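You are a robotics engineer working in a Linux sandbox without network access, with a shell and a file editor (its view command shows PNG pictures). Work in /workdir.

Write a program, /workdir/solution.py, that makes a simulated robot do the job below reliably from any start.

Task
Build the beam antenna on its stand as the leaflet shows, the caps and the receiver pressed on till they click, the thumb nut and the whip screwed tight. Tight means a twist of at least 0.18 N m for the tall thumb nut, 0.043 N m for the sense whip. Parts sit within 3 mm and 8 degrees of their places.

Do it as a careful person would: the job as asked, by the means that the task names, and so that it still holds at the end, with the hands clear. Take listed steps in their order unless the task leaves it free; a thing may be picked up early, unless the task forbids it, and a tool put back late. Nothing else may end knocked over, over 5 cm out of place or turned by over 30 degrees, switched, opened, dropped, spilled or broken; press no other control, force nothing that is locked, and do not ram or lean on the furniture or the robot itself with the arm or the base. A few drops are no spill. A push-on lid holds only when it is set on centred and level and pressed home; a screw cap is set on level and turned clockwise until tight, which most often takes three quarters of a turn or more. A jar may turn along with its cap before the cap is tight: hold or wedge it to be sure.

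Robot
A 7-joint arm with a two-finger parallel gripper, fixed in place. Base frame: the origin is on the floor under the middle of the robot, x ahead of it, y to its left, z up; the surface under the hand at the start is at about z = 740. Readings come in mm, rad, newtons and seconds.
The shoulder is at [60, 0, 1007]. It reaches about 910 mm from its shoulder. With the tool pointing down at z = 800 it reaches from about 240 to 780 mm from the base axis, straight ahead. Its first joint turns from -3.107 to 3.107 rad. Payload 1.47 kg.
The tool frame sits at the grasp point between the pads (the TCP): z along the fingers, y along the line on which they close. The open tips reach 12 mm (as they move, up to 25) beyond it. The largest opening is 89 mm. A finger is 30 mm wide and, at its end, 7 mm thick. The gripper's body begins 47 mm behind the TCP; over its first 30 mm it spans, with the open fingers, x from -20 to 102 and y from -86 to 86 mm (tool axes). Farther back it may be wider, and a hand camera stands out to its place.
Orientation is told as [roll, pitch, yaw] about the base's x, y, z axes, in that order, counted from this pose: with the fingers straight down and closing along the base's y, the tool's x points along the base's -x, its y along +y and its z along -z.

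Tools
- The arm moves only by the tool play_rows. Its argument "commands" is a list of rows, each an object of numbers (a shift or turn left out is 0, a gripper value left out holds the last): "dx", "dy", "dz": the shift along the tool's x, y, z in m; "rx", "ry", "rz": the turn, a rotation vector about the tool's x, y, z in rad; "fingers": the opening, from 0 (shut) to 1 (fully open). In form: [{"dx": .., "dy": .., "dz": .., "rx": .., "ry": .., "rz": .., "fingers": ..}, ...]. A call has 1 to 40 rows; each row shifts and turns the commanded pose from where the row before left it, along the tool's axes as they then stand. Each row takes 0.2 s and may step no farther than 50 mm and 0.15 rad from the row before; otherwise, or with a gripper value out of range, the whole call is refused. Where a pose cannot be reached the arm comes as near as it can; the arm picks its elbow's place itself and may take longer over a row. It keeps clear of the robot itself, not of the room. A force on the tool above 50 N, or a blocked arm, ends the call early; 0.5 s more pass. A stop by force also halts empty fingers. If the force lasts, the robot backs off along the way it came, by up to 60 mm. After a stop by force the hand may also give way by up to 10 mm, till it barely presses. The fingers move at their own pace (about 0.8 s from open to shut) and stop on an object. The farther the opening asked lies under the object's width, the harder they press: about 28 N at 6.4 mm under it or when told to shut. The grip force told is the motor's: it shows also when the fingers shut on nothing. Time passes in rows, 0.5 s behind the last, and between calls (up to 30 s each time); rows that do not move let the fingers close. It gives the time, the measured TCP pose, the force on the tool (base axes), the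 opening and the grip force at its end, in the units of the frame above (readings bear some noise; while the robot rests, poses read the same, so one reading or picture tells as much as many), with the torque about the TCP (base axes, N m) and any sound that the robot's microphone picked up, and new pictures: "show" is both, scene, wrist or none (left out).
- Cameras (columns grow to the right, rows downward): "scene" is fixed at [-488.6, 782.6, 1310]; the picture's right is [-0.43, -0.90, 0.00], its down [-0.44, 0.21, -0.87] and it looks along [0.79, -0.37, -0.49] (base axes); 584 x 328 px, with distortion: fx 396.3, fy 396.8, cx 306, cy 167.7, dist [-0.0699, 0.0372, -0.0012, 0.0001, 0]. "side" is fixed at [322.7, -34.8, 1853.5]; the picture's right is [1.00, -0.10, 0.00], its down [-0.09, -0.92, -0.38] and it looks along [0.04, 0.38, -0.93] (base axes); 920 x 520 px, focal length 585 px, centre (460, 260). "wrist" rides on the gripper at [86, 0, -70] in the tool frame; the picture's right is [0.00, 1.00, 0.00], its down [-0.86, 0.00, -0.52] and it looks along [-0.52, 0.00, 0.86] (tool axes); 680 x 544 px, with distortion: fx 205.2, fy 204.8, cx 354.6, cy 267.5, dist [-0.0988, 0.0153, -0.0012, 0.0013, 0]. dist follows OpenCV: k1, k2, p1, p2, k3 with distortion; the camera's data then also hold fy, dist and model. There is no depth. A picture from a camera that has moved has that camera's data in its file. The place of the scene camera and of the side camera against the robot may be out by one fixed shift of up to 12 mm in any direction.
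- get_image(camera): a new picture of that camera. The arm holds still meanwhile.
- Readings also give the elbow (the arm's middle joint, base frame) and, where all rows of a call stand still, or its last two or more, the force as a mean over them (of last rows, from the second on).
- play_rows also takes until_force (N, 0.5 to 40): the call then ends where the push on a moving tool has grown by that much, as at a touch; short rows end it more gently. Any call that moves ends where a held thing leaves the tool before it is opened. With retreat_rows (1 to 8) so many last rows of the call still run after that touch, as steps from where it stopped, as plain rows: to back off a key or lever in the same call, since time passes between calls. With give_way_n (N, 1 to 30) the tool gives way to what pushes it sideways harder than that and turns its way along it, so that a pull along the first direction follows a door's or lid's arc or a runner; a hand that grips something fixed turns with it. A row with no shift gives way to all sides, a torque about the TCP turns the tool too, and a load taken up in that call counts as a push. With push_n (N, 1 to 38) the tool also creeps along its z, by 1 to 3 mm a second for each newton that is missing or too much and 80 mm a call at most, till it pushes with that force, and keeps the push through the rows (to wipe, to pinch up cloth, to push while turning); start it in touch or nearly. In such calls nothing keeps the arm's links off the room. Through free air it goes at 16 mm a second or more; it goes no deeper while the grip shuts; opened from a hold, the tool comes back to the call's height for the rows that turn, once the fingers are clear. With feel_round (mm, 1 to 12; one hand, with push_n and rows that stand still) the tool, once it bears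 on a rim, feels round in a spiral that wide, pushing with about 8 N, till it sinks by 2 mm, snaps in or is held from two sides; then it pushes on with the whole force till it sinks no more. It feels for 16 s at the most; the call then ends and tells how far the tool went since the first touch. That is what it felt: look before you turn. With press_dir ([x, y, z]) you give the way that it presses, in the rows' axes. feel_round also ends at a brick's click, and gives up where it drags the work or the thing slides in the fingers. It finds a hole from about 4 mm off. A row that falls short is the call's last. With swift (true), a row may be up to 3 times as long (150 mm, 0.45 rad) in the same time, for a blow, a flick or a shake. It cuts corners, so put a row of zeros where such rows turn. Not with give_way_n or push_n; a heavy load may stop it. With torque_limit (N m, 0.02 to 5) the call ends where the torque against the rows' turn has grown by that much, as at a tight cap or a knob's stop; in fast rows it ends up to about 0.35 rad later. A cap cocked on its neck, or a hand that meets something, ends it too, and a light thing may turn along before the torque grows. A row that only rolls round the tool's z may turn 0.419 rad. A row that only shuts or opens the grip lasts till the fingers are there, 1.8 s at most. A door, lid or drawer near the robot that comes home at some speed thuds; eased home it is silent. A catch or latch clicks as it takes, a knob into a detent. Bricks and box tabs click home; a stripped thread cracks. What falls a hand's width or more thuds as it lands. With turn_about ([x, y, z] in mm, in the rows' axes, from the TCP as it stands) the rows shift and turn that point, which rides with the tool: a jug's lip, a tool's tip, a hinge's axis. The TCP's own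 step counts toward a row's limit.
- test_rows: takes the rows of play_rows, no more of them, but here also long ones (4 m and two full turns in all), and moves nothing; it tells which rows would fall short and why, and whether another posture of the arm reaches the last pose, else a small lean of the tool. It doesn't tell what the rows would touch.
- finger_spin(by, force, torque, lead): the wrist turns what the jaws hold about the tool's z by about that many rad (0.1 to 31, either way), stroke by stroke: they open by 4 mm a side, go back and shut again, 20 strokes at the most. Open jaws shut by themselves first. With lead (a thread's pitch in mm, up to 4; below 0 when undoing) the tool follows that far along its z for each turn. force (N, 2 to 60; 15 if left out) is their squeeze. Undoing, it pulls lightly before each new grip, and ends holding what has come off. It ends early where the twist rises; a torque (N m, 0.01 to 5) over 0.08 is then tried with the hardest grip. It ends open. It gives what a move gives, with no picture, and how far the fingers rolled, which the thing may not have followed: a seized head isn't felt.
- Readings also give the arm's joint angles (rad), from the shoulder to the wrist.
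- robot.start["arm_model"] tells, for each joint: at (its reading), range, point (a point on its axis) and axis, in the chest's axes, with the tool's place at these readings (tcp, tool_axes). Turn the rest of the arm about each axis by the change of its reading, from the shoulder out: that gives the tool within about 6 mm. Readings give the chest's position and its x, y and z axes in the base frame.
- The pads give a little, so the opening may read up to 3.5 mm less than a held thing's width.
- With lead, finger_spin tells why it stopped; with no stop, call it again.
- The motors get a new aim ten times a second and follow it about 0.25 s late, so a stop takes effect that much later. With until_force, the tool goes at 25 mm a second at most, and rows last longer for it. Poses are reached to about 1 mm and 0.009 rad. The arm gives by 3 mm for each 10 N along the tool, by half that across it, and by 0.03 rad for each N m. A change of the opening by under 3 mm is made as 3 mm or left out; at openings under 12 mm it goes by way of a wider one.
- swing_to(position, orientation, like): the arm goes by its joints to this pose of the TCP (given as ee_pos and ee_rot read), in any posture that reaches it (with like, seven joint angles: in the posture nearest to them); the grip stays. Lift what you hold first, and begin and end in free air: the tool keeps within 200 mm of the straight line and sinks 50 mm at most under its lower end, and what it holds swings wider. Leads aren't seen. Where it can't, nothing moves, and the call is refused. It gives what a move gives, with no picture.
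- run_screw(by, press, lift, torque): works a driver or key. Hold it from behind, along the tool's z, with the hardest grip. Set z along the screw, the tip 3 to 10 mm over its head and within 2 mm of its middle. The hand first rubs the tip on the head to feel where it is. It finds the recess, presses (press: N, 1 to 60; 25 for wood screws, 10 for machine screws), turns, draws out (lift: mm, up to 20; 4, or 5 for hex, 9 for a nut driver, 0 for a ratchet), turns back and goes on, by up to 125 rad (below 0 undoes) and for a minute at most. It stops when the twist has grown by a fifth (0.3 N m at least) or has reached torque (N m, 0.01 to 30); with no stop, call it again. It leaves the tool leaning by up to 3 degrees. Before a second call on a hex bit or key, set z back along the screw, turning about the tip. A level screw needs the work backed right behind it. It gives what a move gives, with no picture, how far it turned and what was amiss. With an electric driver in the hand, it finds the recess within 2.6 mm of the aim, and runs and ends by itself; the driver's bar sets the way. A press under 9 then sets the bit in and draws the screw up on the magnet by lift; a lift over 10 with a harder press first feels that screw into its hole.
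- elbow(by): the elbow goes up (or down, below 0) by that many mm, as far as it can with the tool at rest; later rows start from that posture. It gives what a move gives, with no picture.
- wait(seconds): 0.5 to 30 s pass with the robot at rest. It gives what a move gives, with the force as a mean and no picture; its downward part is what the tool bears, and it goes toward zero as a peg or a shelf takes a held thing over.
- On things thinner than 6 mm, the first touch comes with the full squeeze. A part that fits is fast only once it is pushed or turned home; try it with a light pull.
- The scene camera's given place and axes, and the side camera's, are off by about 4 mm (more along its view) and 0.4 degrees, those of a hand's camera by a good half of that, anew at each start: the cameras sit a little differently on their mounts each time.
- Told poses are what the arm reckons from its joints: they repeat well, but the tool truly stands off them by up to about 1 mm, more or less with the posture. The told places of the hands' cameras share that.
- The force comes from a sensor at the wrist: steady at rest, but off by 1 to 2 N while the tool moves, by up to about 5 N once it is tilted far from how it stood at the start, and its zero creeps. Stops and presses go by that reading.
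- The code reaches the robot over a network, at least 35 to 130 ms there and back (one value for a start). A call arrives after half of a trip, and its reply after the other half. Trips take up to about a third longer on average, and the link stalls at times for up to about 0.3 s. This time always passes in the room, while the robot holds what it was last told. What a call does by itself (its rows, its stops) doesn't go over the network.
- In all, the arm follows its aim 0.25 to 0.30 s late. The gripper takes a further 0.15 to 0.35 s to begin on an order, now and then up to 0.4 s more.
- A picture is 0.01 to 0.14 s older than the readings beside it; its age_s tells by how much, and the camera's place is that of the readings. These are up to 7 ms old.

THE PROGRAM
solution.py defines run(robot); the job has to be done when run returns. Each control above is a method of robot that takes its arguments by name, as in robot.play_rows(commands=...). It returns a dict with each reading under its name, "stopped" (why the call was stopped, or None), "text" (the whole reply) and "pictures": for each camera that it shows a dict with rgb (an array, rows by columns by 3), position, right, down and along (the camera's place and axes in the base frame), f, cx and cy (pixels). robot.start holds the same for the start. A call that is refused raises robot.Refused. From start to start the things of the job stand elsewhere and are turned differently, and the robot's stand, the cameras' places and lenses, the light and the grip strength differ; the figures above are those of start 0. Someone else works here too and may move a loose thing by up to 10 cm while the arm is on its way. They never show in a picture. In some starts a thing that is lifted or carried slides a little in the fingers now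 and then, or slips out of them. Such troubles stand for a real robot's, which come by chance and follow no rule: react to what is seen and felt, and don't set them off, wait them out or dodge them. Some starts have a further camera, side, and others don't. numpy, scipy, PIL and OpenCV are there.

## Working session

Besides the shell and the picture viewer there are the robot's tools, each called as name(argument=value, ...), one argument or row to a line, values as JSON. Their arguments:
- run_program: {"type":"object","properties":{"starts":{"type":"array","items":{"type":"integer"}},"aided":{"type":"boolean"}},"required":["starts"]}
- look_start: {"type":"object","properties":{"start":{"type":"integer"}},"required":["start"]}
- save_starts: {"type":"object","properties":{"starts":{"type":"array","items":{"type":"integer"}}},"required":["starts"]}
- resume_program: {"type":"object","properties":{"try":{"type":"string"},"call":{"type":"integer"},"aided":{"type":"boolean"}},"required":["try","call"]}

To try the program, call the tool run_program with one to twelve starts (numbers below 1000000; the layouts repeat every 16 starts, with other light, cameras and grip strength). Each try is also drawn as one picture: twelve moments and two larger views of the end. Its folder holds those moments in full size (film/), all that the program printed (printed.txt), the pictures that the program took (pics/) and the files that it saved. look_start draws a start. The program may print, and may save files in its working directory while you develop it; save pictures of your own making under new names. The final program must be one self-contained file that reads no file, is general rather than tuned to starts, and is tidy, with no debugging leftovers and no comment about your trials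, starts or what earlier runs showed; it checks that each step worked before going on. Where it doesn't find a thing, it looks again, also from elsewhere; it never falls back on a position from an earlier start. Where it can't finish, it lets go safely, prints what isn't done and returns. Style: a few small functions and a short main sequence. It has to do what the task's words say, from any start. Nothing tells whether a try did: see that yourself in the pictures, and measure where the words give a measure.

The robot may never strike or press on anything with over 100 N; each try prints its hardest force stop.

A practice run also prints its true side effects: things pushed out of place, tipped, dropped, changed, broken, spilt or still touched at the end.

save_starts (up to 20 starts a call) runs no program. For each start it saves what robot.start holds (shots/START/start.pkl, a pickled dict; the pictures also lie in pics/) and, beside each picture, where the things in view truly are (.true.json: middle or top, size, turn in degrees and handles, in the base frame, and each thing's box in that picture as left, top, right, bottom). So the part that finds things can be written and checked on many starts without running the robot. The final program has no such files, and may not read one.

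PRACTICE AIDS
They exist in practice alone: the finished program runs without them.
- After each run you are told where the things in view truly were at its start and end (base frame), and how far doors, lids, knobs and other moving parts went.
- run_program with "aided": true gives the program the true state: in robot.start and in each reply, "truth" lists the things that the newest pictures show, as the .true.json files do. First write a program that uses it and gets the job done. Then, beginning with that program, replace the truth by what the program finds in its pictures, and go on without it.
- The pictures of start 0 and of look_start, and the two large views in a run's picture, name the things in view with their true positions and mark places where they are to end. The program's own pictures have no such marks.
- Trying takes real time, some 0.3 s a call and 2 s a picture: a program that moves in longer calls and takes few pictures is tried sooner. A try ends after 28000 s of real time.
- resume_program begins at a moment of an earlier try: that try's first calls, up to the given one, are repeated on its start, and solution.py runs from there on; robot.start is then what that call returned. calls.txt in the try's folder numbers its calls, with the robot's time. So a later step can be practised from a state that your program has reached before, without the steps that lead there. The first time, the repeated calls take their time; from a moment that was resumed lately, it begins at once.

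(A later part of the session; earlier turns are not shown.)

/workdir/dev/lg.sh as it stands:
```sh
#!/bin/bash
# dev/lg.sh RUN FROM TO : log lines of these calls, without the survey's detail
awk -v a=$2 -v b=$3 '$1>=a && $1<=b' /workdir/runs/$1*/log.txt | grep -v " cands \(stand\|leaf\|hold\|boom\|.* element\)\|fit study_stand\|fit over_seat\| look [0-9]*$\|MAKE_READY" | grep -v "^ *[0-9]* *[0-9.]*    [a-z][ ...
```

```bash
cd /workdir; ls runs/041_start47; dev/lg.sh 041_start47 592 690 200 | grep -v "fit refit" | head -100
```

```text
calls.txt
dbg.pkl
film
film.png
log.txt
pics
printed.txt
solution.py
592 . play_ n1 look [239.4 444.8 1014.8] y68.0 t20.0 F [-0.9 -0.5  0.3] o 88.9 0.0
592 LOOK_CLOSELY
593 . swing [493.7 201.4 952.5] y66.2 t10.2 F [-0.9 -0.5  0.2] o 88.9 0.0 [ 0.44 -0.07 -0.    2.22  0.    0.82 -0.71]
594 . swing [503.7 -147.6 890.0] y63.9 t0.2 F [-0.7 -0.5  0.2] o 88.9 0.0 [-0.32  0.09 -0.    2.17  0.    0.88 -1.44]
595 . play_ n1 look [504.3 -148.1 889.9] y63.9 t0.1 F [-0.9 -0.5  0.2] o 88.9 0.0
596 . swing [504.5 -148.1 890.0] y-16.2 t0.2 F [-1.  -0.5  0.1] o 88.9 0.0 [-0.26  0.09 -0.07  2.17  0.01  0.88 -0.05]
597 . play_ n1 look [504.5 -148.1 890.0] y-16.1 t0.2 F [-0.9 -0.5  0.2] o 88.9 0.0
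598 . swing [504.6 -148.3 890.1] y-96.2 t0.2 F [-0.9 -0.6  0.1] o 88.9 0.0 [-0.19  0.09 -0.13  2.17  0.01  0.88  1.35]
599 . play_ n1 look [504.5 -148.4 890.1] y-96.1 t0.2 F [-0.7 -0.6  0.1] o 88.9 0.0
599 REVIEW
599 cands cap 0.04:[247.8 -323.2 748.0] y90.8 t90.0 0.02:[486.3 18.9 748.0] y2.6 t90.0 0.01:[257.4 -324.7 740.0] y-5.8 t0.0
599 LOOK_ROUND
600 . play_ n1 o89 [504.5 -148.4 890.1] y-96.1 t0.2 F [-1.1 -0.6  0.2] o 88.9 0.1
601 . swing [279.7 -381.2 1015.1] y-60.0 t12.1 F [-0.9 -0.6  0.2] o 88.9 0.0 [-1.03 -0.28 -0.02  2.26  0.    0.96 -0.  ]
602 . play_ n1 look [280.5 -381.3 1015.0] y-60.1 t12.1 F [-0.9 -0.6  0. ] o 88.9 0.0
603 . swing [458.4 -185.9 1015.0] y-25.1 t12.2 F [-1.2 -0.5  0.3] o 88.9 0.1 [-0.44 -0.29  0.01  2.26  0.    0.96  0.  ]
604 . play_ n1 look [458.5 -185.9 1015.0] y-25.1 t12.2 F [-1.  -0.5  0.3] o 88.9 0.1
605 . swing [493.5 76.8 1014.7] y10.1 t12.1 F [-1.  -0.6  0.4] o 88.9 0.1 [ 0.17 -0.28  0.01  2.26  0.    0.96 -0.  ]
606 . play_ n1 look [493.5 76.7 1014.7] y9.9 t12.1 F [-0.9 -0.7  0.1] o 88.9 0.1
607 . swing [371.6 310.3 1015.1] y45.0 t12.0 F [-0.7 -0.6  0.3] o 88.9 0.1 [ 0.76 -0.28  0.02  2.25  0.01  0.96 -0.01]
608 . play_ n1 look [371.0 311.1 1015.3] y45.0 t12.0 F [-0.8 -0.6  0.2] o 88.9 0.0
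609 . swing [137.6 433.0 1014.9] y79.9 t12.0 F [-0.8 -0.5  0.3] o 88.9 0.2 [ 1.34 -0.28  0.04  2.25  0.02  0.96 -0.02]
610 . play_ n1 look [135.9 433.4 1015.1] y80.0 t12.1 F [-0.9 -0.5  0.2] o 88.9 0.0
610 cands cap 0.08:[168.1 -522.8 748.0] y-90.8 t90.0 0.06:[161.7 -522.5 740.0] y-176.1 t0.0 0.05:[159.8 -498.0 748.0] y-54.0 t90.0 0.05:[137.3 -534.3 740.0] y-5.8 t0.0
610 propped cap
610 LAY_OUT
610 MOUNT_NEXT cap
610 SETBACK there is no way to take the cap
610 LET_GO
610 SURVEY
610 LOOK_ROUND
611 . play_ n1 o89 [136.1 433.4 1015.1] y79.9 t12.1 F [-0.8 -0.5  0.3] o 88.9 0.0
612 . swing [496.5 146.8 1014.7] y18.5 t16.1 F [-1.  -0.6  0.3] o 88.9 0.1 [ 0.29 -0.26  0.03  2.26  0.01  0.86 -0.01]
613 . swing [410.3 -327.2 1014.8] y-43.0 t20.0 F [-0.8 -0.5  0.2] o 88.9 0.0 [-0.72 -0.24 -0.03  2.27 -0.01  0.76  0.  ]
614 . play_ n1 look [411.2 -327.5 1014.9] y-42.8 t20.0 F [-0.7 -0.4  0.2] o 88.9 0.1
615 . swing [535.4 -66.0 1015.0] y-8.0 t20.2 F [-0.8 -0.7  0.5] o 88.9 0.0 [-0.14 -0.24  0.01  2.27 -0.01  0.75  0.01]
616 . play_ n1 look [535.2 -66.9 1015.0] y-8.2 t19.9 F [-0.8 -0.5  0.5] o 88.9 0.1
617 . swing [487.2 218.4 1015.8] y26.9 t20.2 F [-1.3 -0.8  0.6] o 88.9 0.1 [ 0.45 -0.24  0.02  2.27  0.    0.76  0.  ]
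618 . play_ n1 look [487.6 218.0 1014.7] y26.8 t20.2 F [-0.9 -0.4  0.4] o 88.9 0.1
619 . swing [286.4 423.6 1014.7] y62.0 t20.3 F [-0.8 -0.5  0.4] o 88.9 0.1 [ 1.04 -0.24  0.03  2.27  0.01  0.75 -0.01]
620 . play_ n1 look [286.0 423.8 1014.8] y62.0 t20.3 F [-0.7 -0.8  0.5] o 88.9 0.0
621 . swing [0.5 476.4 1014.6] y96.8 t20.1 F [-0.7 -0.6  0.4] o 88.9 0.1 [ 1.63 -0.24  0.06  2.27  0.02  0.76 -0.01]
622 . play_ n1 look [1.1 476.9 1014.7] y96.9 t20.1 F [-0.7 -0.5  0.3] o 88.9 0.0
622 LOOK_CLOSELY
623 . swing [429.6 303.9 951.7] y80.9 t10.1 F [-1.  -0.4  0.4] o 88.9 0.1 [ 0.66 -0.07  0.03  2.22  0.01  0.82 -0.73]
624 . swing [504.4 -147.2 890.1] y63.6 t0.3 F [-1.  -0.4  0.2] o 88.9 0.1 [-0.26  0.09 -0.06  2.17  0.    0.88 -1.43]
625 . play_ n1 look [504.1 -148.3 890.0] y63.6 t0.3 F [-0.7 -0.7  0.1] o 88.9 0.0
626 . swing [504.0 -148.2 889.8] y-16.5 t0.2 F [-0.7 -0.7  0.4] o 88.9 0.1 [-0.2   0.09 -0.12  2.17  0.02  0.88 -0.05]
627 . play_ n1 look [504.0 -148.1 889.9] y-16.4 t0.2 F [-0.7 -0.6  0.5] o 88.9 0.2
628 . swing [504.2 -148.1 890.1] y-96.3 t0.2 F [-0.8 -0.6  0.5] o 88.9 0.0 [-0.29  0.09 -0.03  2.17  0.    0.88  1.36]
629 . play_ n1 look [504.3 -148.2 890.1] y-96.2 t0.2 F [-0.8 -0.4  0.3] o 88.9 0.1
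629 REVIEW
629 cands cap 0.14:[215.4 -396.4 740.0] y93.8 t0.0 0.07:[207.2 -403.2 748.0] y132.8 t90.0 0.07:[222.6 -352.5 740.0] y175.1 t0.0 0.04:[222.8 -361.9 748.0] y-167.7 t90.0
629 LOOK_ROUND
630 . play_ n1 o89 [504.3 -148.2 890.1] y-96.2 t0.2 F [-1.  -0.7  0.3] o 88.9 0.1
631 . swing [195.7 -418.8 1015.3] y-72.0 t11.9 F [-0.8 -0.7  0.4] o 88.9 0.0 [-1.25 -0.28 -0.01  2.25 -0.    0.96  0.  ]
632 . play_ n1 look [196.1 -418.7 1015.1] y-72.0 t11.9 F [-0.7 -0.7  0.3] o 88.9 0.1
633 . swing [411.4 -265.2 1015.1] y-36.9 t11.9 F [-0.9 -0.8  0.2] o 88.9 0.0 [-0.63 -0.28 -0.01  2.25 -0.    0.96  0.  ]
634 . play_ n1 look [411.4 -265.2 1015.1] y-36.9 t11.9 F [-0.9 -0.7  0.2] o 88.9 0.0
635 . swing [499.7 -15.5 1015.0] y-2.1 t11.9 F [-0.9 -0.6  0.3] o 88.9 0.1 [-0.04 -0.28  0.    2.25  0.01  0.96 -0.  ]
636 . play_ n1 look [499.7 -15.5 1015.1] y-2.1 t11.9 F [-0.7 -0.8  0.4] o 88.9 0.0
637 . swing [429.8 238.2 1014.7] y32.9 t11.9 F [-1.  -0.5  0.4] o 88.9 0.1 [ 0.55 -0.28  0.02  2.25  0.01  0.96 -0.01]
638 . play_ n1 look [429.0 239.6 1014.7] y32.9 t11.9 F [-0.9 -0.4  0.3] o 88.9 0.0
639 . swing [226.4 407.6 1015.4] y68.0 t12.2 F [-0.9 -0.5  0.1] o 88.9 0.1 [ 1.14 -0.28  0.04  2.26  0.01  0.96 -0.01]
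640 . play_ n1 look [224.6 407.9 1015.5] y68.0 t12.2 F [-0.8 -0.3  0.4] o 88.9 0.0
640 cands cap 0.09:[51.4 -483.7 740.0] y-1.2 t0.0 0.08:[49.4 -508.8 740.0] y-106.5 t0.0 0.07:[43.9 -483.0 748.0] y84.0 t90.0 0.05:[42.2 -508.5 748.0] y96.1 t90.0
640 propped cap
640 LAY_OUT
640 DRAW_OUT cap[486.5 25.4 740.0] y-65.0 t0.0
641 . play_ n1 o30 [224.7 407.9 1015.5] y68.0 t12.2 F [-0.8 -0.5  0.3] o 30.1 0.0
642 . swing [330.8 247.5 909.3] y9.5 t32.8 F [-1.  -0.5  0.2] o 30.1 0.1 [ 0.94 -0.13  0.1   2.41 -0.58  1.15  1.27]
643 . swing [414.2 111.7 898.5] y-49.7 t67.4 F [-0.8 -0.6  0.1] o 30.1 0.0 [ 0.8   0.02  0.1   2.55 -1.19  1.35  2.57]
644 . play_ n13 F4 [414.7 111.7 769.4] y-49.6 t67.4 F [-0.8 -0.4  0.2] o 30.1 0.0
645 . play_ n1 look [414.5 111.6 769.5] y-49.5 t67.4 F [-0.6 -0.4  0.1] o 30.1 0.1
645 fit draw_out cap 0.78 [487.0 26.8 740.0] y-64.8 t0.0 moved [ 0.53  1.39 -0.01] turned 0.2 TRUTH err [0.02 0.79 0.44] yaw -22.0 tilt 0
646 . play_ n1 [414.6 112.8 766.9] y-49.4 t67.4 F [-0.8 -0.5  0.2] o 30.1 0.0
647 . play_ n20 F3 [478.7 36.9 767.0] y-49.5 t67.4 F [-0.8 -0.7  0.2] o 30.1 0.1
648 . play_ n1 o0 [478.7 36.5 767.2] y-49.5 t67.4 F [-0.7 -0.5  0.6] o 16.1 27.2
649 . play_ n1 [478.0 37.6 769.2] y-49.5 t67.4 F [-0.8 -0.5  0.3] o 16.1 27.3
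650 . play_ n10 [414.3 113.7 769.7] y-49.5 t67.4 F [-0.8 -0.6  0.4] o 16.1 26.4
650 RELEASE
651 . play_ n1 o30 [414.5 113.7 769.6] y-49.5 t67.4 F [-0.8 -0.7  0.3] o 29.7 0.1
652 . play_ n2 [414.5 112.8 814.6] y-49.5 t67.3 F [-0.7 -0.4  0.1] o 29.7 0.0
652 STUDY cap[422.7 103.4 740.0] y-64.8 t0.0
652 LOOK_CLOSELY
653 . play_ n3 [414.5 112.7 899.1] y-49.7 t67.3 F [-0.8 -0.7  0.1] o 29.7 0.1
654 . swing [368.7 78.8 865.5] y17.9 t34.8 F [-0.7 -0.6  0.3] o 29.7 0.1 [ 0.59 -0.13 -0.01  2.54 -0.6   1.12  0.61]
655 . swing [402.8 98.6 900.4] y93.6 t0.1 F [-0.9 -0.4  0.2] o 29.7 0.1 [ 0.29 -0.29 -0.01  2.54 -0.    0.89 -1.35]
656 . play_ n1 look [402.6 98.5 900.1] y93.6 t0.0 F [-0.9 -0.5  0.3] o 29.7 0.0
657 . swing [402.9 98.7 900.0] y13.7 t0.1 F [-0.9 -0.6  0.2] o 29.7 0.0 [ 0.25 -0.29  0.03  2.54  0.01  0.89  0.03]
658 . play_ n1 look [402.9 98.6 900.1] y13.8 t0.1 F [-1.  -0.4  0.2] o 29.7 0.1
659 . swing [403.2 98.3 900.2] y-66.5 t0.1 F [-0.9 -0.4  0.3] o 29.7 0.1 [ 0.25 -0.29  0.02  2.54  0.01  0.89  1.43]
660 . play_ n1 look [403.1 98.3 900.2] y-66.4 t0.1 F [-0.9 -0.3  0.1] o 29.7 0.0
660 cands cap 0.88:[422.8 103.5 739.8] y-117.6 t0.0 0.36:[420.3 96.7 748.0] y165.9 t90.0
660 propped cap
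660 search cap 0.88 [422.8 103.5 739.9] y-46.4 t0.0 moved [ 0.1   0.15 -0.14] TRUTH err [-0.18  0.53  0.3 ] yaw -23.0
660 search cap 0.87 [422.7 103.6 739.7] y-122.8 t0.0 moved [-0.04  0.01 -0.12] TRUTH err [-0.26  0.55  0.18] yaw -23.0
660 search cap 0.59 [422.2 96.3 748.0] y179.6 t90.0 moved [ 1.97 -0.44 -0.02] TRUTH err [-0.71  0.7   0.97] yaw -23.0
660 MOUNT_NEXT cap
660 GRASP cap[422.8 103.5 739.9] y-46.4 t0.0
```

```bash
cd /workdir; dev/lg.sh 041_start42 140 215 200 | grep -v "fit refit" | grep -v "\. swing\|n1 look" | head -70
```

```text
140 . play_ n5 [382.6 -336.9 906.2] y-59.3 t30.0 F [ 0.1 -0.1 -0.7] o 44.1 27.8
143 . play_ n5 [372.0 -313.1 784.9] y-89.9 t36.6 F [-0.2  0.1 -0.7] o 44.1 27.7
144 fit carry receiver 0.49 [371.2 -318.4 758.0] y0.3 t23.1 moved [-0.49 -0.46 -0.46] turned 0.1 TRUTH err [-0.76 -0.42 -1.26] yaw 0.0 tilt 24
145 . play_ n8 F3 [373.2 -312.8 772.5] y-89.8 t36.6 F [ 0.   0.4 -0.2] o 44.1 27.9 stopped in row 8: the force on the tool changed by as much as was aske
145 RELEASE
146 . play_ n1 o58 [373.2 -312.8 772.5] y-89.8 t36.6 F [ 0.   0.1 -0.4] o 58.1 0.0
147 . play_ n2 [372.3 -311.5 817.6] y-89.8 t36.6 F [-0.1 -0.3 -0.2] o 58.1 0.0
147 RESTAGE whip[558.7 334.8 748.5] y14.4 t93.0
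147 GRASP whip[558.7 334.8 748.5] y14.4 t93.0
148 . play_ n3 [372.6 -312.1 900.5] y-89.8 t36.6 F [-0.1  0.1 -0.5] o 58.1 0.0
149 . play_ n1 o24 [372.5 -312.3 900.4] y-90.1 t36.6 F [ 0.   0.1 -0.5] o 24.2 0.1
150 . play_ n1 [372.3 -312.2 904.0] y-90.1 t36.6 F [-0.1  0.  -0.5] o 24.2 0.1
153 . play_ n3 [569.7 294.6 812.8] y104.4 t0.2 F [ 0.   0.  -0.2] o 24.2 0.1
153 LOCATE whip[558.7 334.8 748.5] y14.4 t93.0
154 search whip 0.50 [558.6 335.5 748.5] y14.7 t93.0 moved [-0.11  0.76 -0.  ] TRUTH err [-0.03  0.5   0.01] yaw -76.0
155 . play_ n1 [569.3 295.6 813.1] y104.4 t0.2 F [-0.3  0.  -0.5] o 24.2 0.1
156 . play_ n9 F4 [569.3 294.8 767.6] y104.4 t0.2 F [ 0.1  0.1 -0.3] o 24.2 0.0
157 . play_ n1 o0 [569.3 294.8 767.7] y104.9 t0.2 F [ 0.2  0.1 -0.5] o 10.9 28.0
157 plan width 10.3 grip [0.0 21.3 41.0] y-90.0 t93.0 target [426.0 238.0 748.5] y0.0 t93.0
157 CARRY
158 . play_ n5 [569.1 295.0 902.8] y104.9 t0.1 F [ 0.   0.  -0.5] o 10.9 28.4
160 . play_ n5 [426.0 196.0 779.1] y90.0 t0.2 F [ 0.   0.  -0.5] o 10.9 28.1
161 fit carry whip 0.49 [426.0 238.1 758.4] y0.1 t91.1 moved [ 0.06 -0.03 -1.72] turned 1.8 TRUTH err [ 0.08  0.13 -1.12] yaw -84.0 tilt 95
162 . play_ n8 F3 [425.5 195.1 767.8] y90.1 t1.5 F [-0.2 -0.1  0.3] o 10.9 28.0 stopped in row 8: the force on the tool changed by as much as was aske
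162 RELEASE
163 . play_ n1 o24 [426.4 195.5 768.1] y90.1 t1.5 F [ 0.1  0.1 -0.4] o 24.6 0.1
164 . play_ n2 [425.7 195.1 813.0] y90.1 t1.5 F [-0.5  0.1 -0.4] o 24.6 0.0
164 RESTAGE whip[426.0 238.0 748.5] y0.0 t93.0
164 GRASP whip[426.0 238.0 748.5] y0.0 t93.0
165 . play_ n3 [425.6 195.5 900.4] y90.1 t1.5 F [ 0.2  0.1 -0.6] o 24.6 0.0
166 . play_ n1 o24 [426.0 195.5 900.6] y90.1 t1.5 F [-0.2  0.  -0.4] o 24.6 0.0
169 . play_ n3 [426.4 194.7 815.2] y-90.0 t30.0 F [ 0.1 -0.2 -0.5] o 24.6 0.0
169 LOCATE whip[426.0 238.0 748.5] y0.0 t93.0
170 search whip 0.67 [425.7 238.0 748.6] y-0.8 t93.1 moved [-0.29  0.03  0.1 ] TRUTH err [-0.69  0.07  0.05] yaw -124.0
170 SETBACK there is no way to take the whip
170 LET_GO
171 . play_ n3 [426.0 195.0 903.8] y-90.0 t29.9 F [ 0.   0.  -0.6] o 24.6 0.1
171 SURVEY
171 LOOK_ROUND
172 . play_ n1 o89 [426.0 194.9 904.0] y-90.0 t30.0 F [-0.1  0.  -0.5] o 88.9 0.2
182 LOOK_CLOSELY
189 REVIEW
189 cands whip 0.72:[426.0 237.9 748.5] y0.7 t93.0 0.34:[430.2 217.0 748.5] y-0.6 t93.0 0.14:[431.0 230.9 740.0] y155.0 t0.0
189 STUDY_STAND
189 LOOK_CLOSELY
196 STUDY blue element[400.1 -242.7 740.2] y61.4 t0.1
196 LOOK_CLOSELY
203 fit propped blue element 0.77 [399.1 -243.3 740.0] y-118.6 t7.5 moved [-7.64  5.5  -3.63] turned 22.8 
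203 fit propped blue element 0.38 [412.1 -253.7 741.1] y-118.5 t33.2 moved [-0.98 -1.2  -2.16] turned 5.0 
203 fit propped blue element 0.36 [412.4 -254.4 741.3] y-118.5 t37.9 moved [-6.97  1.86 -1.47] turned 8.8 
203 fit propped blue element 0.25 [423.7 -260.8 741.5] y-118.5 t40.2 moved [-1.91 -0.79 -0.92] turned 10.9 
203 fit propped blue element 0.23 [428.8 -263.6 741.5] y-118.5 t40.2 moved [-3.15  0.21 -0.53] turned 10.9 
203 fit propped blue element 0.20 [435.9 -267.5 741.4] y-118.3 t40.8 moved [-2.37  0.03 -0.26] turned 11.5 
203 fit propped blue element 0.17 [443.1 -271.4 741.1] y-118.0 t41.0 moved [-1.47 -0.19 -0.11] turned 11.5 
203 fit propped blue element 0.79 [399.4 -242.5 739.8] y-118.6 t0.8 moved [-9.1   3.22 -2.9 ] turned 3.9 
203 fit propped blue element 0.39 [413.8 -250.6 739.8] y-118.5 t1.9 moved [-0.95 -1.1  -2.44] turned 4.2 
203 fit propped blue element 0.39 [413.9 -250.6 739.9] y-118.5 t2.0 moved [-7.21  2.6  -2.01] turned 4.3 
203 fit propped blue element 0.24 [425.0 -259.6 740.5] y-118.5 t24.0 moved [-2.42 -2.56 -1.  ] turned 24.4 
203 fit propped blue element 0.23 [428.1 -261.4 740.5] y-118.5 t25.4 moved [-5.64 -0.67 -0.63] turned 25.8 
203 fit propped blue element 0.19 [439.6 -267.7 740.5] y-118.5 t25.4 moved [-0.39 -3.23 -0.21] turned 25.7 
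203 fit propped blue element 0.16 [447.2 -265.1 740.5] y-118.7 t25.1 moved [0.88 3.1  0.13] turned 25.3 
203 fit propped blue element 0.79 [399.5 -242.4 739.7] y-118.6 t0.5 moved [-10.81   0.43  -3.89] turned 29.9 
203 fit propped blue element 0.38 [415.2 -248.1 740.5] y-118.6 t22.0 moved [-1.43 -1.56 -2.71] turned 8.9 
203 fit propped blue element 0.37 [415.8 -247.9 740.6] y-118.6 t25.7 moved [-7.14  2.33 -2.23] turned 5.7 
203 fit propped blue element 0.26 [427.5 -253.2 740.9] y-118.6 t34.0 moved [-1.69  0.76 -1.49] turned 5.4 
203 fit propped blue element 0.23 [433.9 -256.6 741.0] y-118.6 t35.3 moved [-1.64  1.18 -1.07] turned 6.4 
203 fit propped blue element 0.19 [440.9 -260.1 741.1] y-118.7 t38.1 moved [-0.95  1.42 -0.53] turned 8.8 
203 fit propped blue element 0.15 [447.6 -263.6 741.1] y-119.1 t39.7 moved [-0.56  1.64 -0.15] turned 10.2 
203 fit propped blue element 0.61 [402.8 -237.4 743.3] y-118.5 t59.6 moved [-8.99  3.23 -2.83] turned 3.8 
203 fit propped blue element 0.39 [416.9 -244.7 743.7] y-118.6 t64.7 moved [-1.13 -0.35 -2.06] turned 5.9 
```

```bash
cd /workdir; dev/lg.sh 041_start25 548 694 200 | grep -v "fit refit" | grep -v "\. swing\|n1 look" | cut -c1-170 | head -130
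```

```text
551 REVIEW
551 cands cap 0.83:[336.2 275.8 739.9] y5.0 t0.0 0.39:[335.1 268.2 748.0] y-171.6 t90.0 0.07:[536.4 -105.7 748.0] y-43.1 t90.0 0.05:[555.5 -130.4 748.0] y-88.9 t90.0
551 LOOK_ROUND
552 . play_ n1 o89 [362.8 418.5 890.0] y-30.9 t0.1 F [0.5 0.1 0.1] o 88.8 0.1
563 cands cap 0.06:[522.8 -371.8 748.0] y-46.8 t90.0 0.06:[504.7 607.4 748.0] y-40.3 t90.0 0.04:[365.5 -408.0 748.0] y-49.5 t90.0
563 propped cap
563 STUDY cap[336.2 275.8 739.9] y5.0 t0.0
563 LOOK_CLOSELY
569 cands cap 0.86:[336.1 276.0 739.8] y24.6 t0.0 0.39:[343.4 277.7 748.0] y-70.6 t90.0
569 propped cap
569 search cap 0.86 [336.1 276.0 739.6] y18.5 t0.0 moved [-0.07  0.2  -0.25] TRUTH err [0.13 0.01 0.08] yaw 9.0
569 search cap 0.87 [336.1 276.0 739.5] y20.4 t0.0 moved [-0.03 -0.01 -0.22] TRUTH err [ 0.11  0.   -0.02] yaw 9.0
569 search cap 0.66 [340.7 282.0 748.1] y-39.2 t90.0 moved [-2.71  4.28  0.08] TRUTH err [-0.06  0.2   1.07] yaw 9.0
569 LAY_OUT
569 MOUNT_NEXT cap
569 GRASP cap[336.1 276.0 739.5] y20.4 t0.0
570 . play_ n1 o30 [320.6 263.7 890.1] y-40.5 t0.2 F [0.6 0.7 0.3] o 29.6 0.0
571 . play_ n1 [320.9 262.8 899.8] y-40.6 t0.2 F [0.6 0.8 0.5] o 29.6 0.1
573 . play_ n3 [336.1 275.5 813.2] y-99.6 t0.2 F [0.2 0.4 0.2] o 29.6 0.0
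573 LOCATE cap[336.1 276.0 739.5] y20.4 t0.0
574 search cap 0.65 [336.1 275.4 739.5] y24.1 t0.0 moved [-0.04 -0.58  0.  ] TRUTH err [ 0.07 -0.58 -0.02] yaw 9.0
575 . play_ n1 [336.2 275.6 813.7] y-95.7 t0.2 F [0.4 0.7 0. ] o 29.6 0.1
576 . play_ n9 F4 [336.5 275.2 768.7] y-95.8 t0.2 F [0.4 0.5 0.3] o 29.6 0.1
577 . play_ n1 o0 [336.3 275.0 768.4] y-95.7 t0.2 F [0.6 0.5 0.4] o 15.7 27.8
577 plan width 16 grip [-0.2 -0.3 28.9] y-120.0 t0.0 target [376.0 433.5 820.5] y165.4 t0.1
577 INSERT
577 CARRY
578 . play_ n5 [335.7 275.5 903.6] y-95.7 t0.3 F [ 0.4  0.6 -0.1] o 15.7 27.9
580 . play_ n2 [376.4 433.7 870.1] y45.3 t0.2 F [0.2 0.6 0.4] o 15.2 27.3
581 fit carry cap 0.22 [376.0 432.6 841.8] y165.2 t0.2 moved [-0.12 -0.54  1.03] turned 0.1 TRUTH err [11.05  5.61 22.22] yaw 132.0 tilt 0
581 fit insert stand 0.67 [483.2 328.2 740.6] y-44.5 t0.1 moved [ 0.46 -0.02  0.08] turned 0.1 
582 . play_ n1 [377.4 434.8 862.6] y45.8 t0.1 F [0.2 0.1 7.4] o 15.2 28.2
583 . play_ n6 F4 [378.5 437.6 860.6] y45.8 t0.4 F [1.1 0.2 3.7] o 15.7 28.1 stopped in row 6: the force on the tool changed by as much as was aske
584 . play_ n7 F4 [378.7 438.0 860.8] y45.8 t0.7 F [0.7 0.1 1.9] o 15.7 27.9 stopped in row 4: the force on the tool changed by as much as was aske
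585 . play_ n1 [378.0 437.5 860.6] y45.8 t0.7 F [0.9 0.3 3.4] o 15.7 27.9
586 . play_ n1 [378.0 437.5 860.6] y45.8 t0.7 F [0.9 0.6 3.5] o 15.7 27.7
587 . play_ n6 F4 [378.3 438.2 860.5] y45.8 t0.9 F [0.5 0.4 1.8] o 15.7 27.7 stopped in row 3: the force on the tool changed by as much as was aske
588 . play_ n7 F4 [378.1 438.3 860.5] y45.8 t0.6 F [0.4 0.5 1.4] o 15.7 27.8 stopped in row 4: the force on the tool changed by as much as was aske
589 . play_ n1 [377.5 437.7 860.5] y45.8 t0.7 F [0.9 0.7 3.4] o 15.7 28.2
590 . play_ n1 [377.5 437.5 860.5] y45.8 t0.7 F [0.5 0.9 3.3] o 15.7 28.1
591 . play_ n6 F4 [377.5 437.2 860.6] y45.8 t0.7 F [0.9 0.7 1.2] o 15.7 27.8 stopped in row 3: the force on the tool changed by as much as was aske
592 . play_ n7 F4 [378.1 437.6 860.4] y45.8 t0.3 F [0.3 0.5 1.2] o 15.7 28.1 stopped in row 4: the force on the tool changed by as much as was aske
593 . play_ n1 [378.1 437.3 860.3] y45.8 t0.4 F [0.6 1.1 3.2] o 15.7 27.4
594 . play_ n1 [378.9 438.5 860.5] y45.8 t0.4 F [0.5 0.5 2.8] o 15.7 27.5
595 . play_ n6 F4 [378.3 438.3 858.9] y45.8 t0.2 F [0.5 0.3 0.1] o 15.7 27.9 stopped in row 3: the force on the tool changed by as much as was aske
596 . play_ n6 F4 [378.0 436.8 853.6] y45.8 t0.3 F [ 0.3 -0.2  1.1] o 15.7 27.8 stopped in row 6: the force on the tool changed by as much as was aske
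597 . play_ n1 [378.0 438.1 857.8] y45.8 t0.3 F [ 0.4  0.  -0.1] o 15.7 28.2
598 . play_ n1 [377.1 437.3 857.7] y45.8 t0.3 F [0.4 0.2 0.3] o 15.7 27.6
599 . play_ n6 F4 [376.8 434.9 850.2] y45.8 t0.3 F [ 1.  -0.6  1.4] o 15.7 27.7 stopped in row 6: the force on the tool changed by as much as was aske
599 PRESS
600 . play_ n1 [376.9 435.1 850.1] y45.8 t0.2 F [-0.1 -2.6  2.4] o 15.7 28.3
601 . play_ n1 [376.8 435.0 850.0] y45.8 t0.3 F [-0.1 -1.2  2.6] o 15.7 27.8
602 . play_ n1 [376.6 434.9 849.2] y45.8 t0.3 F [ 0.  -1.2  3.3] o 15.7 27.9
603 . play_ n1 [376.7 434.9 849.0] y45.8 t0.3 F [-0.5 -1.7  3.9] o 15.7 27.2
604 . play_ n1 [376.6 434.8 848.9] y45.9 t0.5 F [-0.5 -0.5  5.4] o 15.7 27.9
605 . play_ n1 [376.6 434.7 848.9] y45.9 t0.5 F [-0.3 -0.7  5.1] o 15.7 27.9
606 . play_ n1 [376.7 434.7 848.9] y45.9 t0.5 F [-0.6 -1.3  6.9] o 15.7 28.1
607 . play_ n1 [376.7 434.6 848.9] y45.9 t0.7 F [-0.4  0.2  7.8] o 15.7 28.2
608 . play_ n1 [376.7 434.6 848.8] y45.9 t0.7 F [-0.3 -0.3  7.9] o 15.7 28.2
609 . play_ n1 [376.8 434.6 848.8] y46.0 t0.6 F [-2.2 -0.8 10.1] o 15.7 28.2
610 . play_ n1 [376.8 434.6 848.7] y46.0 t0.8 F [-2.4  0.1 11. ] o 15.7 27.7
611 . play_ n1 [376.8 434.5 848.7] y46.0 t0.8 F [-2.2  0.3 10.8] o 15.7 28.1
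612 . play_ n1 [376.7 434.8 848.4] y46.0 t0.8 F [-2.7  0.1 11.4] o 15.7 27.5
613 . play_ n1 [376.7 434.6 848.5] y46.0 t0.9 F [-2.   1.3 12.2] o 15.7 27.9
614 . play_ n1 [376.5 434.9 847.9] y46.0 t1.0 F [-2.4  1.3 12.5] o 15.7 28.1
615 . play_ n1 [376.3 435.1 847.2] y46.1 t1.0 F [-3.2  2.  13. ] o 15.7 28.2
616 . play_ n1 [376.1 435.2 846.9] y46.1 t1.1 F [-3.8  1.8 13.7] o 15.7 27.8
617 . play_ n1 [376.1 435.2 846.8] y46.1 t1.1 F [-3.7  2.3 13.8] o 15.7 28.3
618 . play_ n1 [376.1 435.0 846.7] y46.1 t1.1 F [-3.4  2.7 14. ] o 15.7 27.8
619 . play_ n1 [375.9 435.3 846.0] y46.2 t1.2 F [-5.1  2.7 15.2] o 15.7 27.8
620 . play_ n6 [376.9 435.1 848.9] y45.8 t0.3 F [ 0.1 -3.5  2.9] o 15.7 27.9
620 SETBACK the cap did not click
620 LET_GO
620 RELEASE
621 . play_ n1 o24 [376.8 434.9 849.6] y45.8 t0.3 F [0.4 0.3 0.3] o 24.3 0.0
622 . play_ n2 [375.8 436.4 893.4] y45.7 t0.3 F [0.3 0.1 0. ] o 24.3 0.1
623 . play_ n1 [375.7 436.4 899.0] y45.7 t0.3 F [0.3 0.2 0.4] o 24.3 0.1
623 SURVEY
623 LOOK_ROUND
624 . play_ n1 o89 [375.7 436.5 899.1] y45.7 t0.4 F [0.4 0.2 0.3] o 88.8 0.0
635 LOOK_CLOSELY
641 REVIEW
641 cands cap 0.48:[328.8 417.1 739.9] y-179.4 t0.0 0.48:[333.4 411.2 748.0] y-131.4 t90.0 0.18:[454.9 -361.2 740.0] y16.7 t0.0
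641 STUDY cap[328.8 417.1 739.9] y-179.4 t0.0
641 LOOK_CLOSELY
648 cands cap 0.49:[333.6 411.7 748.1] y-130.3 t90.0 0.40:[328.3 416.8 739.9] y155.0 t0.0
648 propped cap
648 search cap 0.59 [328.2 416.7 739.7] y-174.7 t0.0 moved [-0.63 -0.35 -0.24] TRUTH err [ 0.2   0.73 -0.86] yaw 49.0
648 search cap 0.59 [328.2 416.7 739.4] y-120.8 t0.0 moved [-0.08 -0.14 -0.49] TRUTH err [ 0.22  0.66 -1.18] yaw 49.0
648 search cap 0.73 [333.6 411.6 748.0] y-130.9 t90.0 moved [ 0.01 -0.13 -0.03] TRUTH err [-0.07  0.47  0.03] yaw 49.0
648 LAY_OUT
648 DRAW_OUT cap[480.9 515.0 755.0] y-48.9 t180.0
649 . play_ n1 o30 [316.5 401.1 890.2] y-28.1 t0.0 F [0.6 0.1 0.4] o 29.6 0.0
650 . play_ n1 [316.0 400.7 899.4] y-28.1 t0.0 F [0.5 0.1 0.2] o 29.6 0.2
653 . play_ n13 F4 [397.0 571.4 772.6] y-33.6 t52.6 F [0.5 0.3 0.6] o 29.6 0.1
654 fit draw_out cap 0.80 [481.5 514.7 755.0] y-48.5 t180.0 moved [ 0.68 -0.37  0.01] turned 0.4 TRUTH err [ 0.55 -0.35  0.56] yaw 12.0 tilt 180
655 . play_ n1 [398.0 571.1 770.3] y-33.5 t52.6 F [ 0.3 -0.2  0.6] o 29.6 0.0
656 . play_ n18 F3 [473.3 521.2 769.0] y-33.6 t52.5 F [ 0.5 -0.2  0.5] o 29.6 0.0
657 . play_ n1 o0 [473.4 521.1 768.9] y-33.6 t52.5 F [0.6 0.2 0.4] o 16.0 27.9
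658 . play_ n1 [473.5 521.1 771.2] y-33.6 t52.5 F [0.5 0.1 0.4] o 16.0 27.9
659 . play_ n9 [398.1 571.0 770.9] y-33.5 t52.6 F [0.7 0.3 0.2] o 16.0 27.4
659 RELEASE
660 . play_ n1 o30 [398.2 571.0 771.0] y-33.5 t52.6 F [0.4 0.  0.5] o 30.1 0.0
661 . play_ n2 [398.0 570.9 816.1] y-33.5 t52.5 F [0.4 0.4 0.1] o 30.1 0.1
661 STUDY cap[406.8 564.8 755.0] y-48.5 t180.0
661 LOOK_CLOSELY
662 . play_ n3 [398.2 570.7 900.8] y-33.5 t52.4 F [0.3 0.  0.4] o 30.1 0.2
669 cands cap 0.69:[406.0 566.1 739.9] y-12.2 t0.0 0.42:[402.4 572.6 748.0] y23.6 t90.0
669 propped cap
669 search cap 0.88 [406.0 566.1 754.9] y-70.7 t180.0 moved [-0.83  1.31 -0.06]
669 search cap 0.88 [406.0 566.1 739.9] y-10.7 t0.0 moved [-0.    0.01 -0.03]
669 search cap 0.70 [400.7 571.5 748.1] y41.3 t90.0 moved [-1.71 -1.13  0.07]
669 RESTAGE cap[406.0 566.1 754.9] y-70.7 t180.0
669 GRASP cap[406.0 566.1 754.9] y-70.7 t180.0
670 . play_ n1 o30 [394.7 548.5 899.8] y-25.9 t0.2 F [0.4 0.1 0.2] o 30.1 0.1
673 . play_ n3 [398.5 573.4 817.7] y139.3 t37.7 F [0.4 0.  1. ] o 30.1 0.1
673 LOCATE cap[406.0 566.1 754.9] y-70.7 t180.0
674 search cap 0.73 [406.8 565.7 755.0] y-77.0 t180.0 moved [ 0.84 -0.43  0.01]
674 SETBACK there is no way to take the cap
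674 LET_GO
675 . play_ n3 [397.8 572.7 904.6] y139.3 t37.5 F [ 0.3 -0.2  0.7] o 30.1 0.1
675 SURVEY
675 LOOK_ROUND
676 . play_ n1 o89 [397.7 572.6 904.1] y139.4 t37.6 F [0.4 0.  0.4] o 88.8 0.2
688 LOOK_CLOSELY
694 REVIEW
694 LAY_OUT
694 MOUNT_NEXT cap
694 GRASP cap[375.7 433.5 820.4] y-45.9 t0.1
694 SETBACK there is no way to take the cap
```

```bash
cd /workdir; rm -f /tmp/T[0-9]*.pkl; cat dev/t_drop.py; cat dev/dbglib.py; cat dev/build.sh; cat /tmp/pl.sh /tmp/all.sh
```

```text
# dev/t_drop.py KINDWORD near|open N seed : random drop poses, planner only
exec(open('/workdir/dev/dbglib.py').read())
class Fake:
    class Refused(Exception): pass
    def __init__(s,start): s.start=start
word,where,N,seed=sys.argv[1],sys.argv[2],int(sys.argv[3]),int(sys.argv[4]); rng=np.random.default_rng(seed)
def tl(T): return np.degrees(np.arccos(min(1,-T[2,2])))
def restage(job,part,poses):
    plan=plan_move(job.arm,part,poses,Relief(job.besides(part))); out.append(f'R{tl(part.T@plan.grip):.0f}/{tl(plan.target@plan.grip):.0f}w{plan.width:.0f}g{plan.gap:.0f}'); part.T=plan.target
def draw_out(job,part,plan): out.append(f'D{tl(part.T@plan.grip):.0f}w{plan.width:.0f}l{apart(part.T,plan.target):.0f}'); part.T=plan.target
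runs=[Run(os.path.basename(d)) for d in sorted(glob.glob('/workdir/runs/03[34]_start*'))]; ok=0; ims=[]
for n in range(N):
    while True:
        R=runs[rng.integers(len(runs))]; ms=[st for name,c,st in R.d['marks'] if name=='mount_next' and word in STEPS[16-st['left']][0].name]
        if ms: break
    st=ms[rng.integers(len(ms))]; job=Job(Fake(dict(R.d['start'],ee_pos=[450,0,950],ee_rot=[0,0,np.pi])))
    job.things=[Thing(KINDS[k],T.copy()) for k,T in st['things']]; job.steps=list(STEPS[16-st['left']:]); job.table=st.get('surface',None) if 'surface' in st else np.load(f"/workdir/data/table{R.dir.split('start')[-1]}.npy")
    a=job.antenna=[t for t in job.things if t.kind is STAND][0]; a.add([s.moved(seat) for k,seat in STEPS[:16-st['left']] for s in k.solids])
    kind,seat=job.steps[0]; part=next(p for p in job.turns() if p.kind is kind); job.things=[t for t in job.things if t is part or t.kind is not kind]; T0=part.T; rests=[*kind.rests,*kind.falls]+([lying(15,180)] if kind is CAP else [])
    while True:
        k=rng.integers(len(rests)) if len(sys.argv)<6 else int(sys.argv[5])
        xy=apply(a.T,(rng.uniform(-260,230),rng.uniform(-120,120),0))[:2] if where=='near' else T0[:2,3]+rng.uniform(0,0.5)*(a.T-T0)[:2,3]+rng.normal(0,35,2)
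        part.T=shift(*xy,TABLE)@turn(Z,rng.uniform(0,360))@rests[k]
        if not any(o.touches(part.body(part.T),0) for o in job.besides(part)): break
    out=[]; t0=time.time(); loc=apply(inv(a.T),part.T[:3,3])[:2].round(); r=norm(part.T[:2,3]); hd=bearing((inv(a.T)@part.T)[:,2 if k and kind.round else 0])
    T1=part.T; res=make_ready(job,part,seat,job.besides(part)); ok+=res
    print('ok  ' if res else 'FAIL',R.dir[-7:],16-st['left'],'rest',k,loc,f'r{r:.0f} h{hd:.0f}',*out,f'{time.time()-t0:.0f}s',flush=True)
    if not res:
        part.T=T1; h,c=from_above(job.things,grid(a.T[:3,3],330,1.5,TABLE)); h2,_=from_above([part],grid(a.T[:3,3],330,1.5,TABLE)); im=np.uint8(np.clip(np.nan_to_num(c)[:,:,::-1]*130,0,255)); im[h2>TABLE]=(255,0,255); cv2.putText(im,f'{n} {R.dir[-7:]} {k}',(4,14),0,0.5,(0,255,255),1); ims.append(im)
if ims: tiles(ims,4,f'/tmp/f_{word}.png')
print(word,where,ok,'of',N)
exec(open('/workdir/dev/env.py').read())
from PIL import Image
KINDS={x.name:x for x in [ROBOT,STAND,BOOM,HOLDER,LEAFLET,*ELEMENTS,RECEIVER,CAP,NUT,WHIP]}
class Run:
    def __init__(s,name):
        s.dir=glob.glob(f'/workdir/runs/{name}*')[0]; s.d=pickle.load(open(s.dir+'/dbg.pkl','rb')); s.looks=s.d['looks']
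        s.pics=sorted([f for f in glob.glob(s.dir+'/pics/*_wrist.png') if not os.path.basename(f).startswith('000')],key=lambda f:int(os.path.basename(f).split('_')[0]))[-len(s.looks):]
    def reply(s,i):
        r=dict(s.looks[i]['reply']); r['pictures']={'wrist':dict(r['pictures']['wrist'],rgb=np.array(Image.open(s.pics[i]).convert('RGB')))}; return r
    def camera(s):
        c=Camera(); c.offset,c.table=s.d['end']['offset'].copy(),s.d['end']['table']; return c
    def view(s,i,cam=None): return View(cam or s.camera(),s.reply(i))
    def things(s,i):
        st=s.looks[i]['state']; th=[Thing(KINDS[n],T.copy()) for n,T in st['things']]
        for a in th:
            if a.kind is STAND: a.add([x.moved(seat) for k,seat in STEPS[:16-st['left']] for x in k.solids])
        return th
def raw(view,at,half,size=400,gain=0.55,text=''):
    c=view.project(np.array([at]))[0]; k=size/2/half
    M=np.array([[k,0,size/2-c[0]*k],[0,k,size/2-c[1]*k]])
    im=cv2.warpAffine((np.clip(view.image[:,:,::-1]*gain,0,1)**0.8*255).astype(np.uint8),M,(size,size),flags=cv2.INTER_CUBIC)
    cv2.putText(im,text,(4,14),0,0.45,(255,255,0),1); return im
#!/bin/bash
# dev/build.sh [dbg [extra.py]]
cd /workdir
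python3 - "$@" <<'P'
import glob,sys
parts=[open(f).read().strip('\n') for f in sorted(glob.glob('src/*.py'))]
if len(sys.argv)>1: parts+=[open('dev/dbg.py').read()]+[open(f).read() for f in sys.argv[2:]]
open('solution.py','w').write('\n\n\n'.join(parts)+'\n')
P
python3 -c "import ast;ast.parse(open('solution.py').read())" && wc -l solution.py
cd /workdir; (timeout 560 python3 dev/t_plan.py 0 2 4 6 8 10 12 14 > /tmp/a.txt 2>&1 & timeout 560 python3 dev/t_plan.py 1 3 5 7 9 11 13 15 > /tmp/b.txt 2>&1; wait); sort -n /tmp/a.txt /tmp/b.txt
python3 - <<'P'
import cv2,numpy as np
ims=[cv2.imread(f'/tmp/p{s}.png') for s in range(16)]
cv2.imwrite('/tmp/v.png',np.vstack([np.hstack(ims[i:i+4]) for i in range(0,16,4)]))
P
cd /workdir; (python3 dev/t_find.py 0 2 4 6 8 10 12 14 > /tmp/a.txt &  python3 dev/t_find.py 1 3 5 7 9 11 13 15 > /tmp/b.txt; wait); sort -n /tmp/a.txt /tmp/b.txt
```

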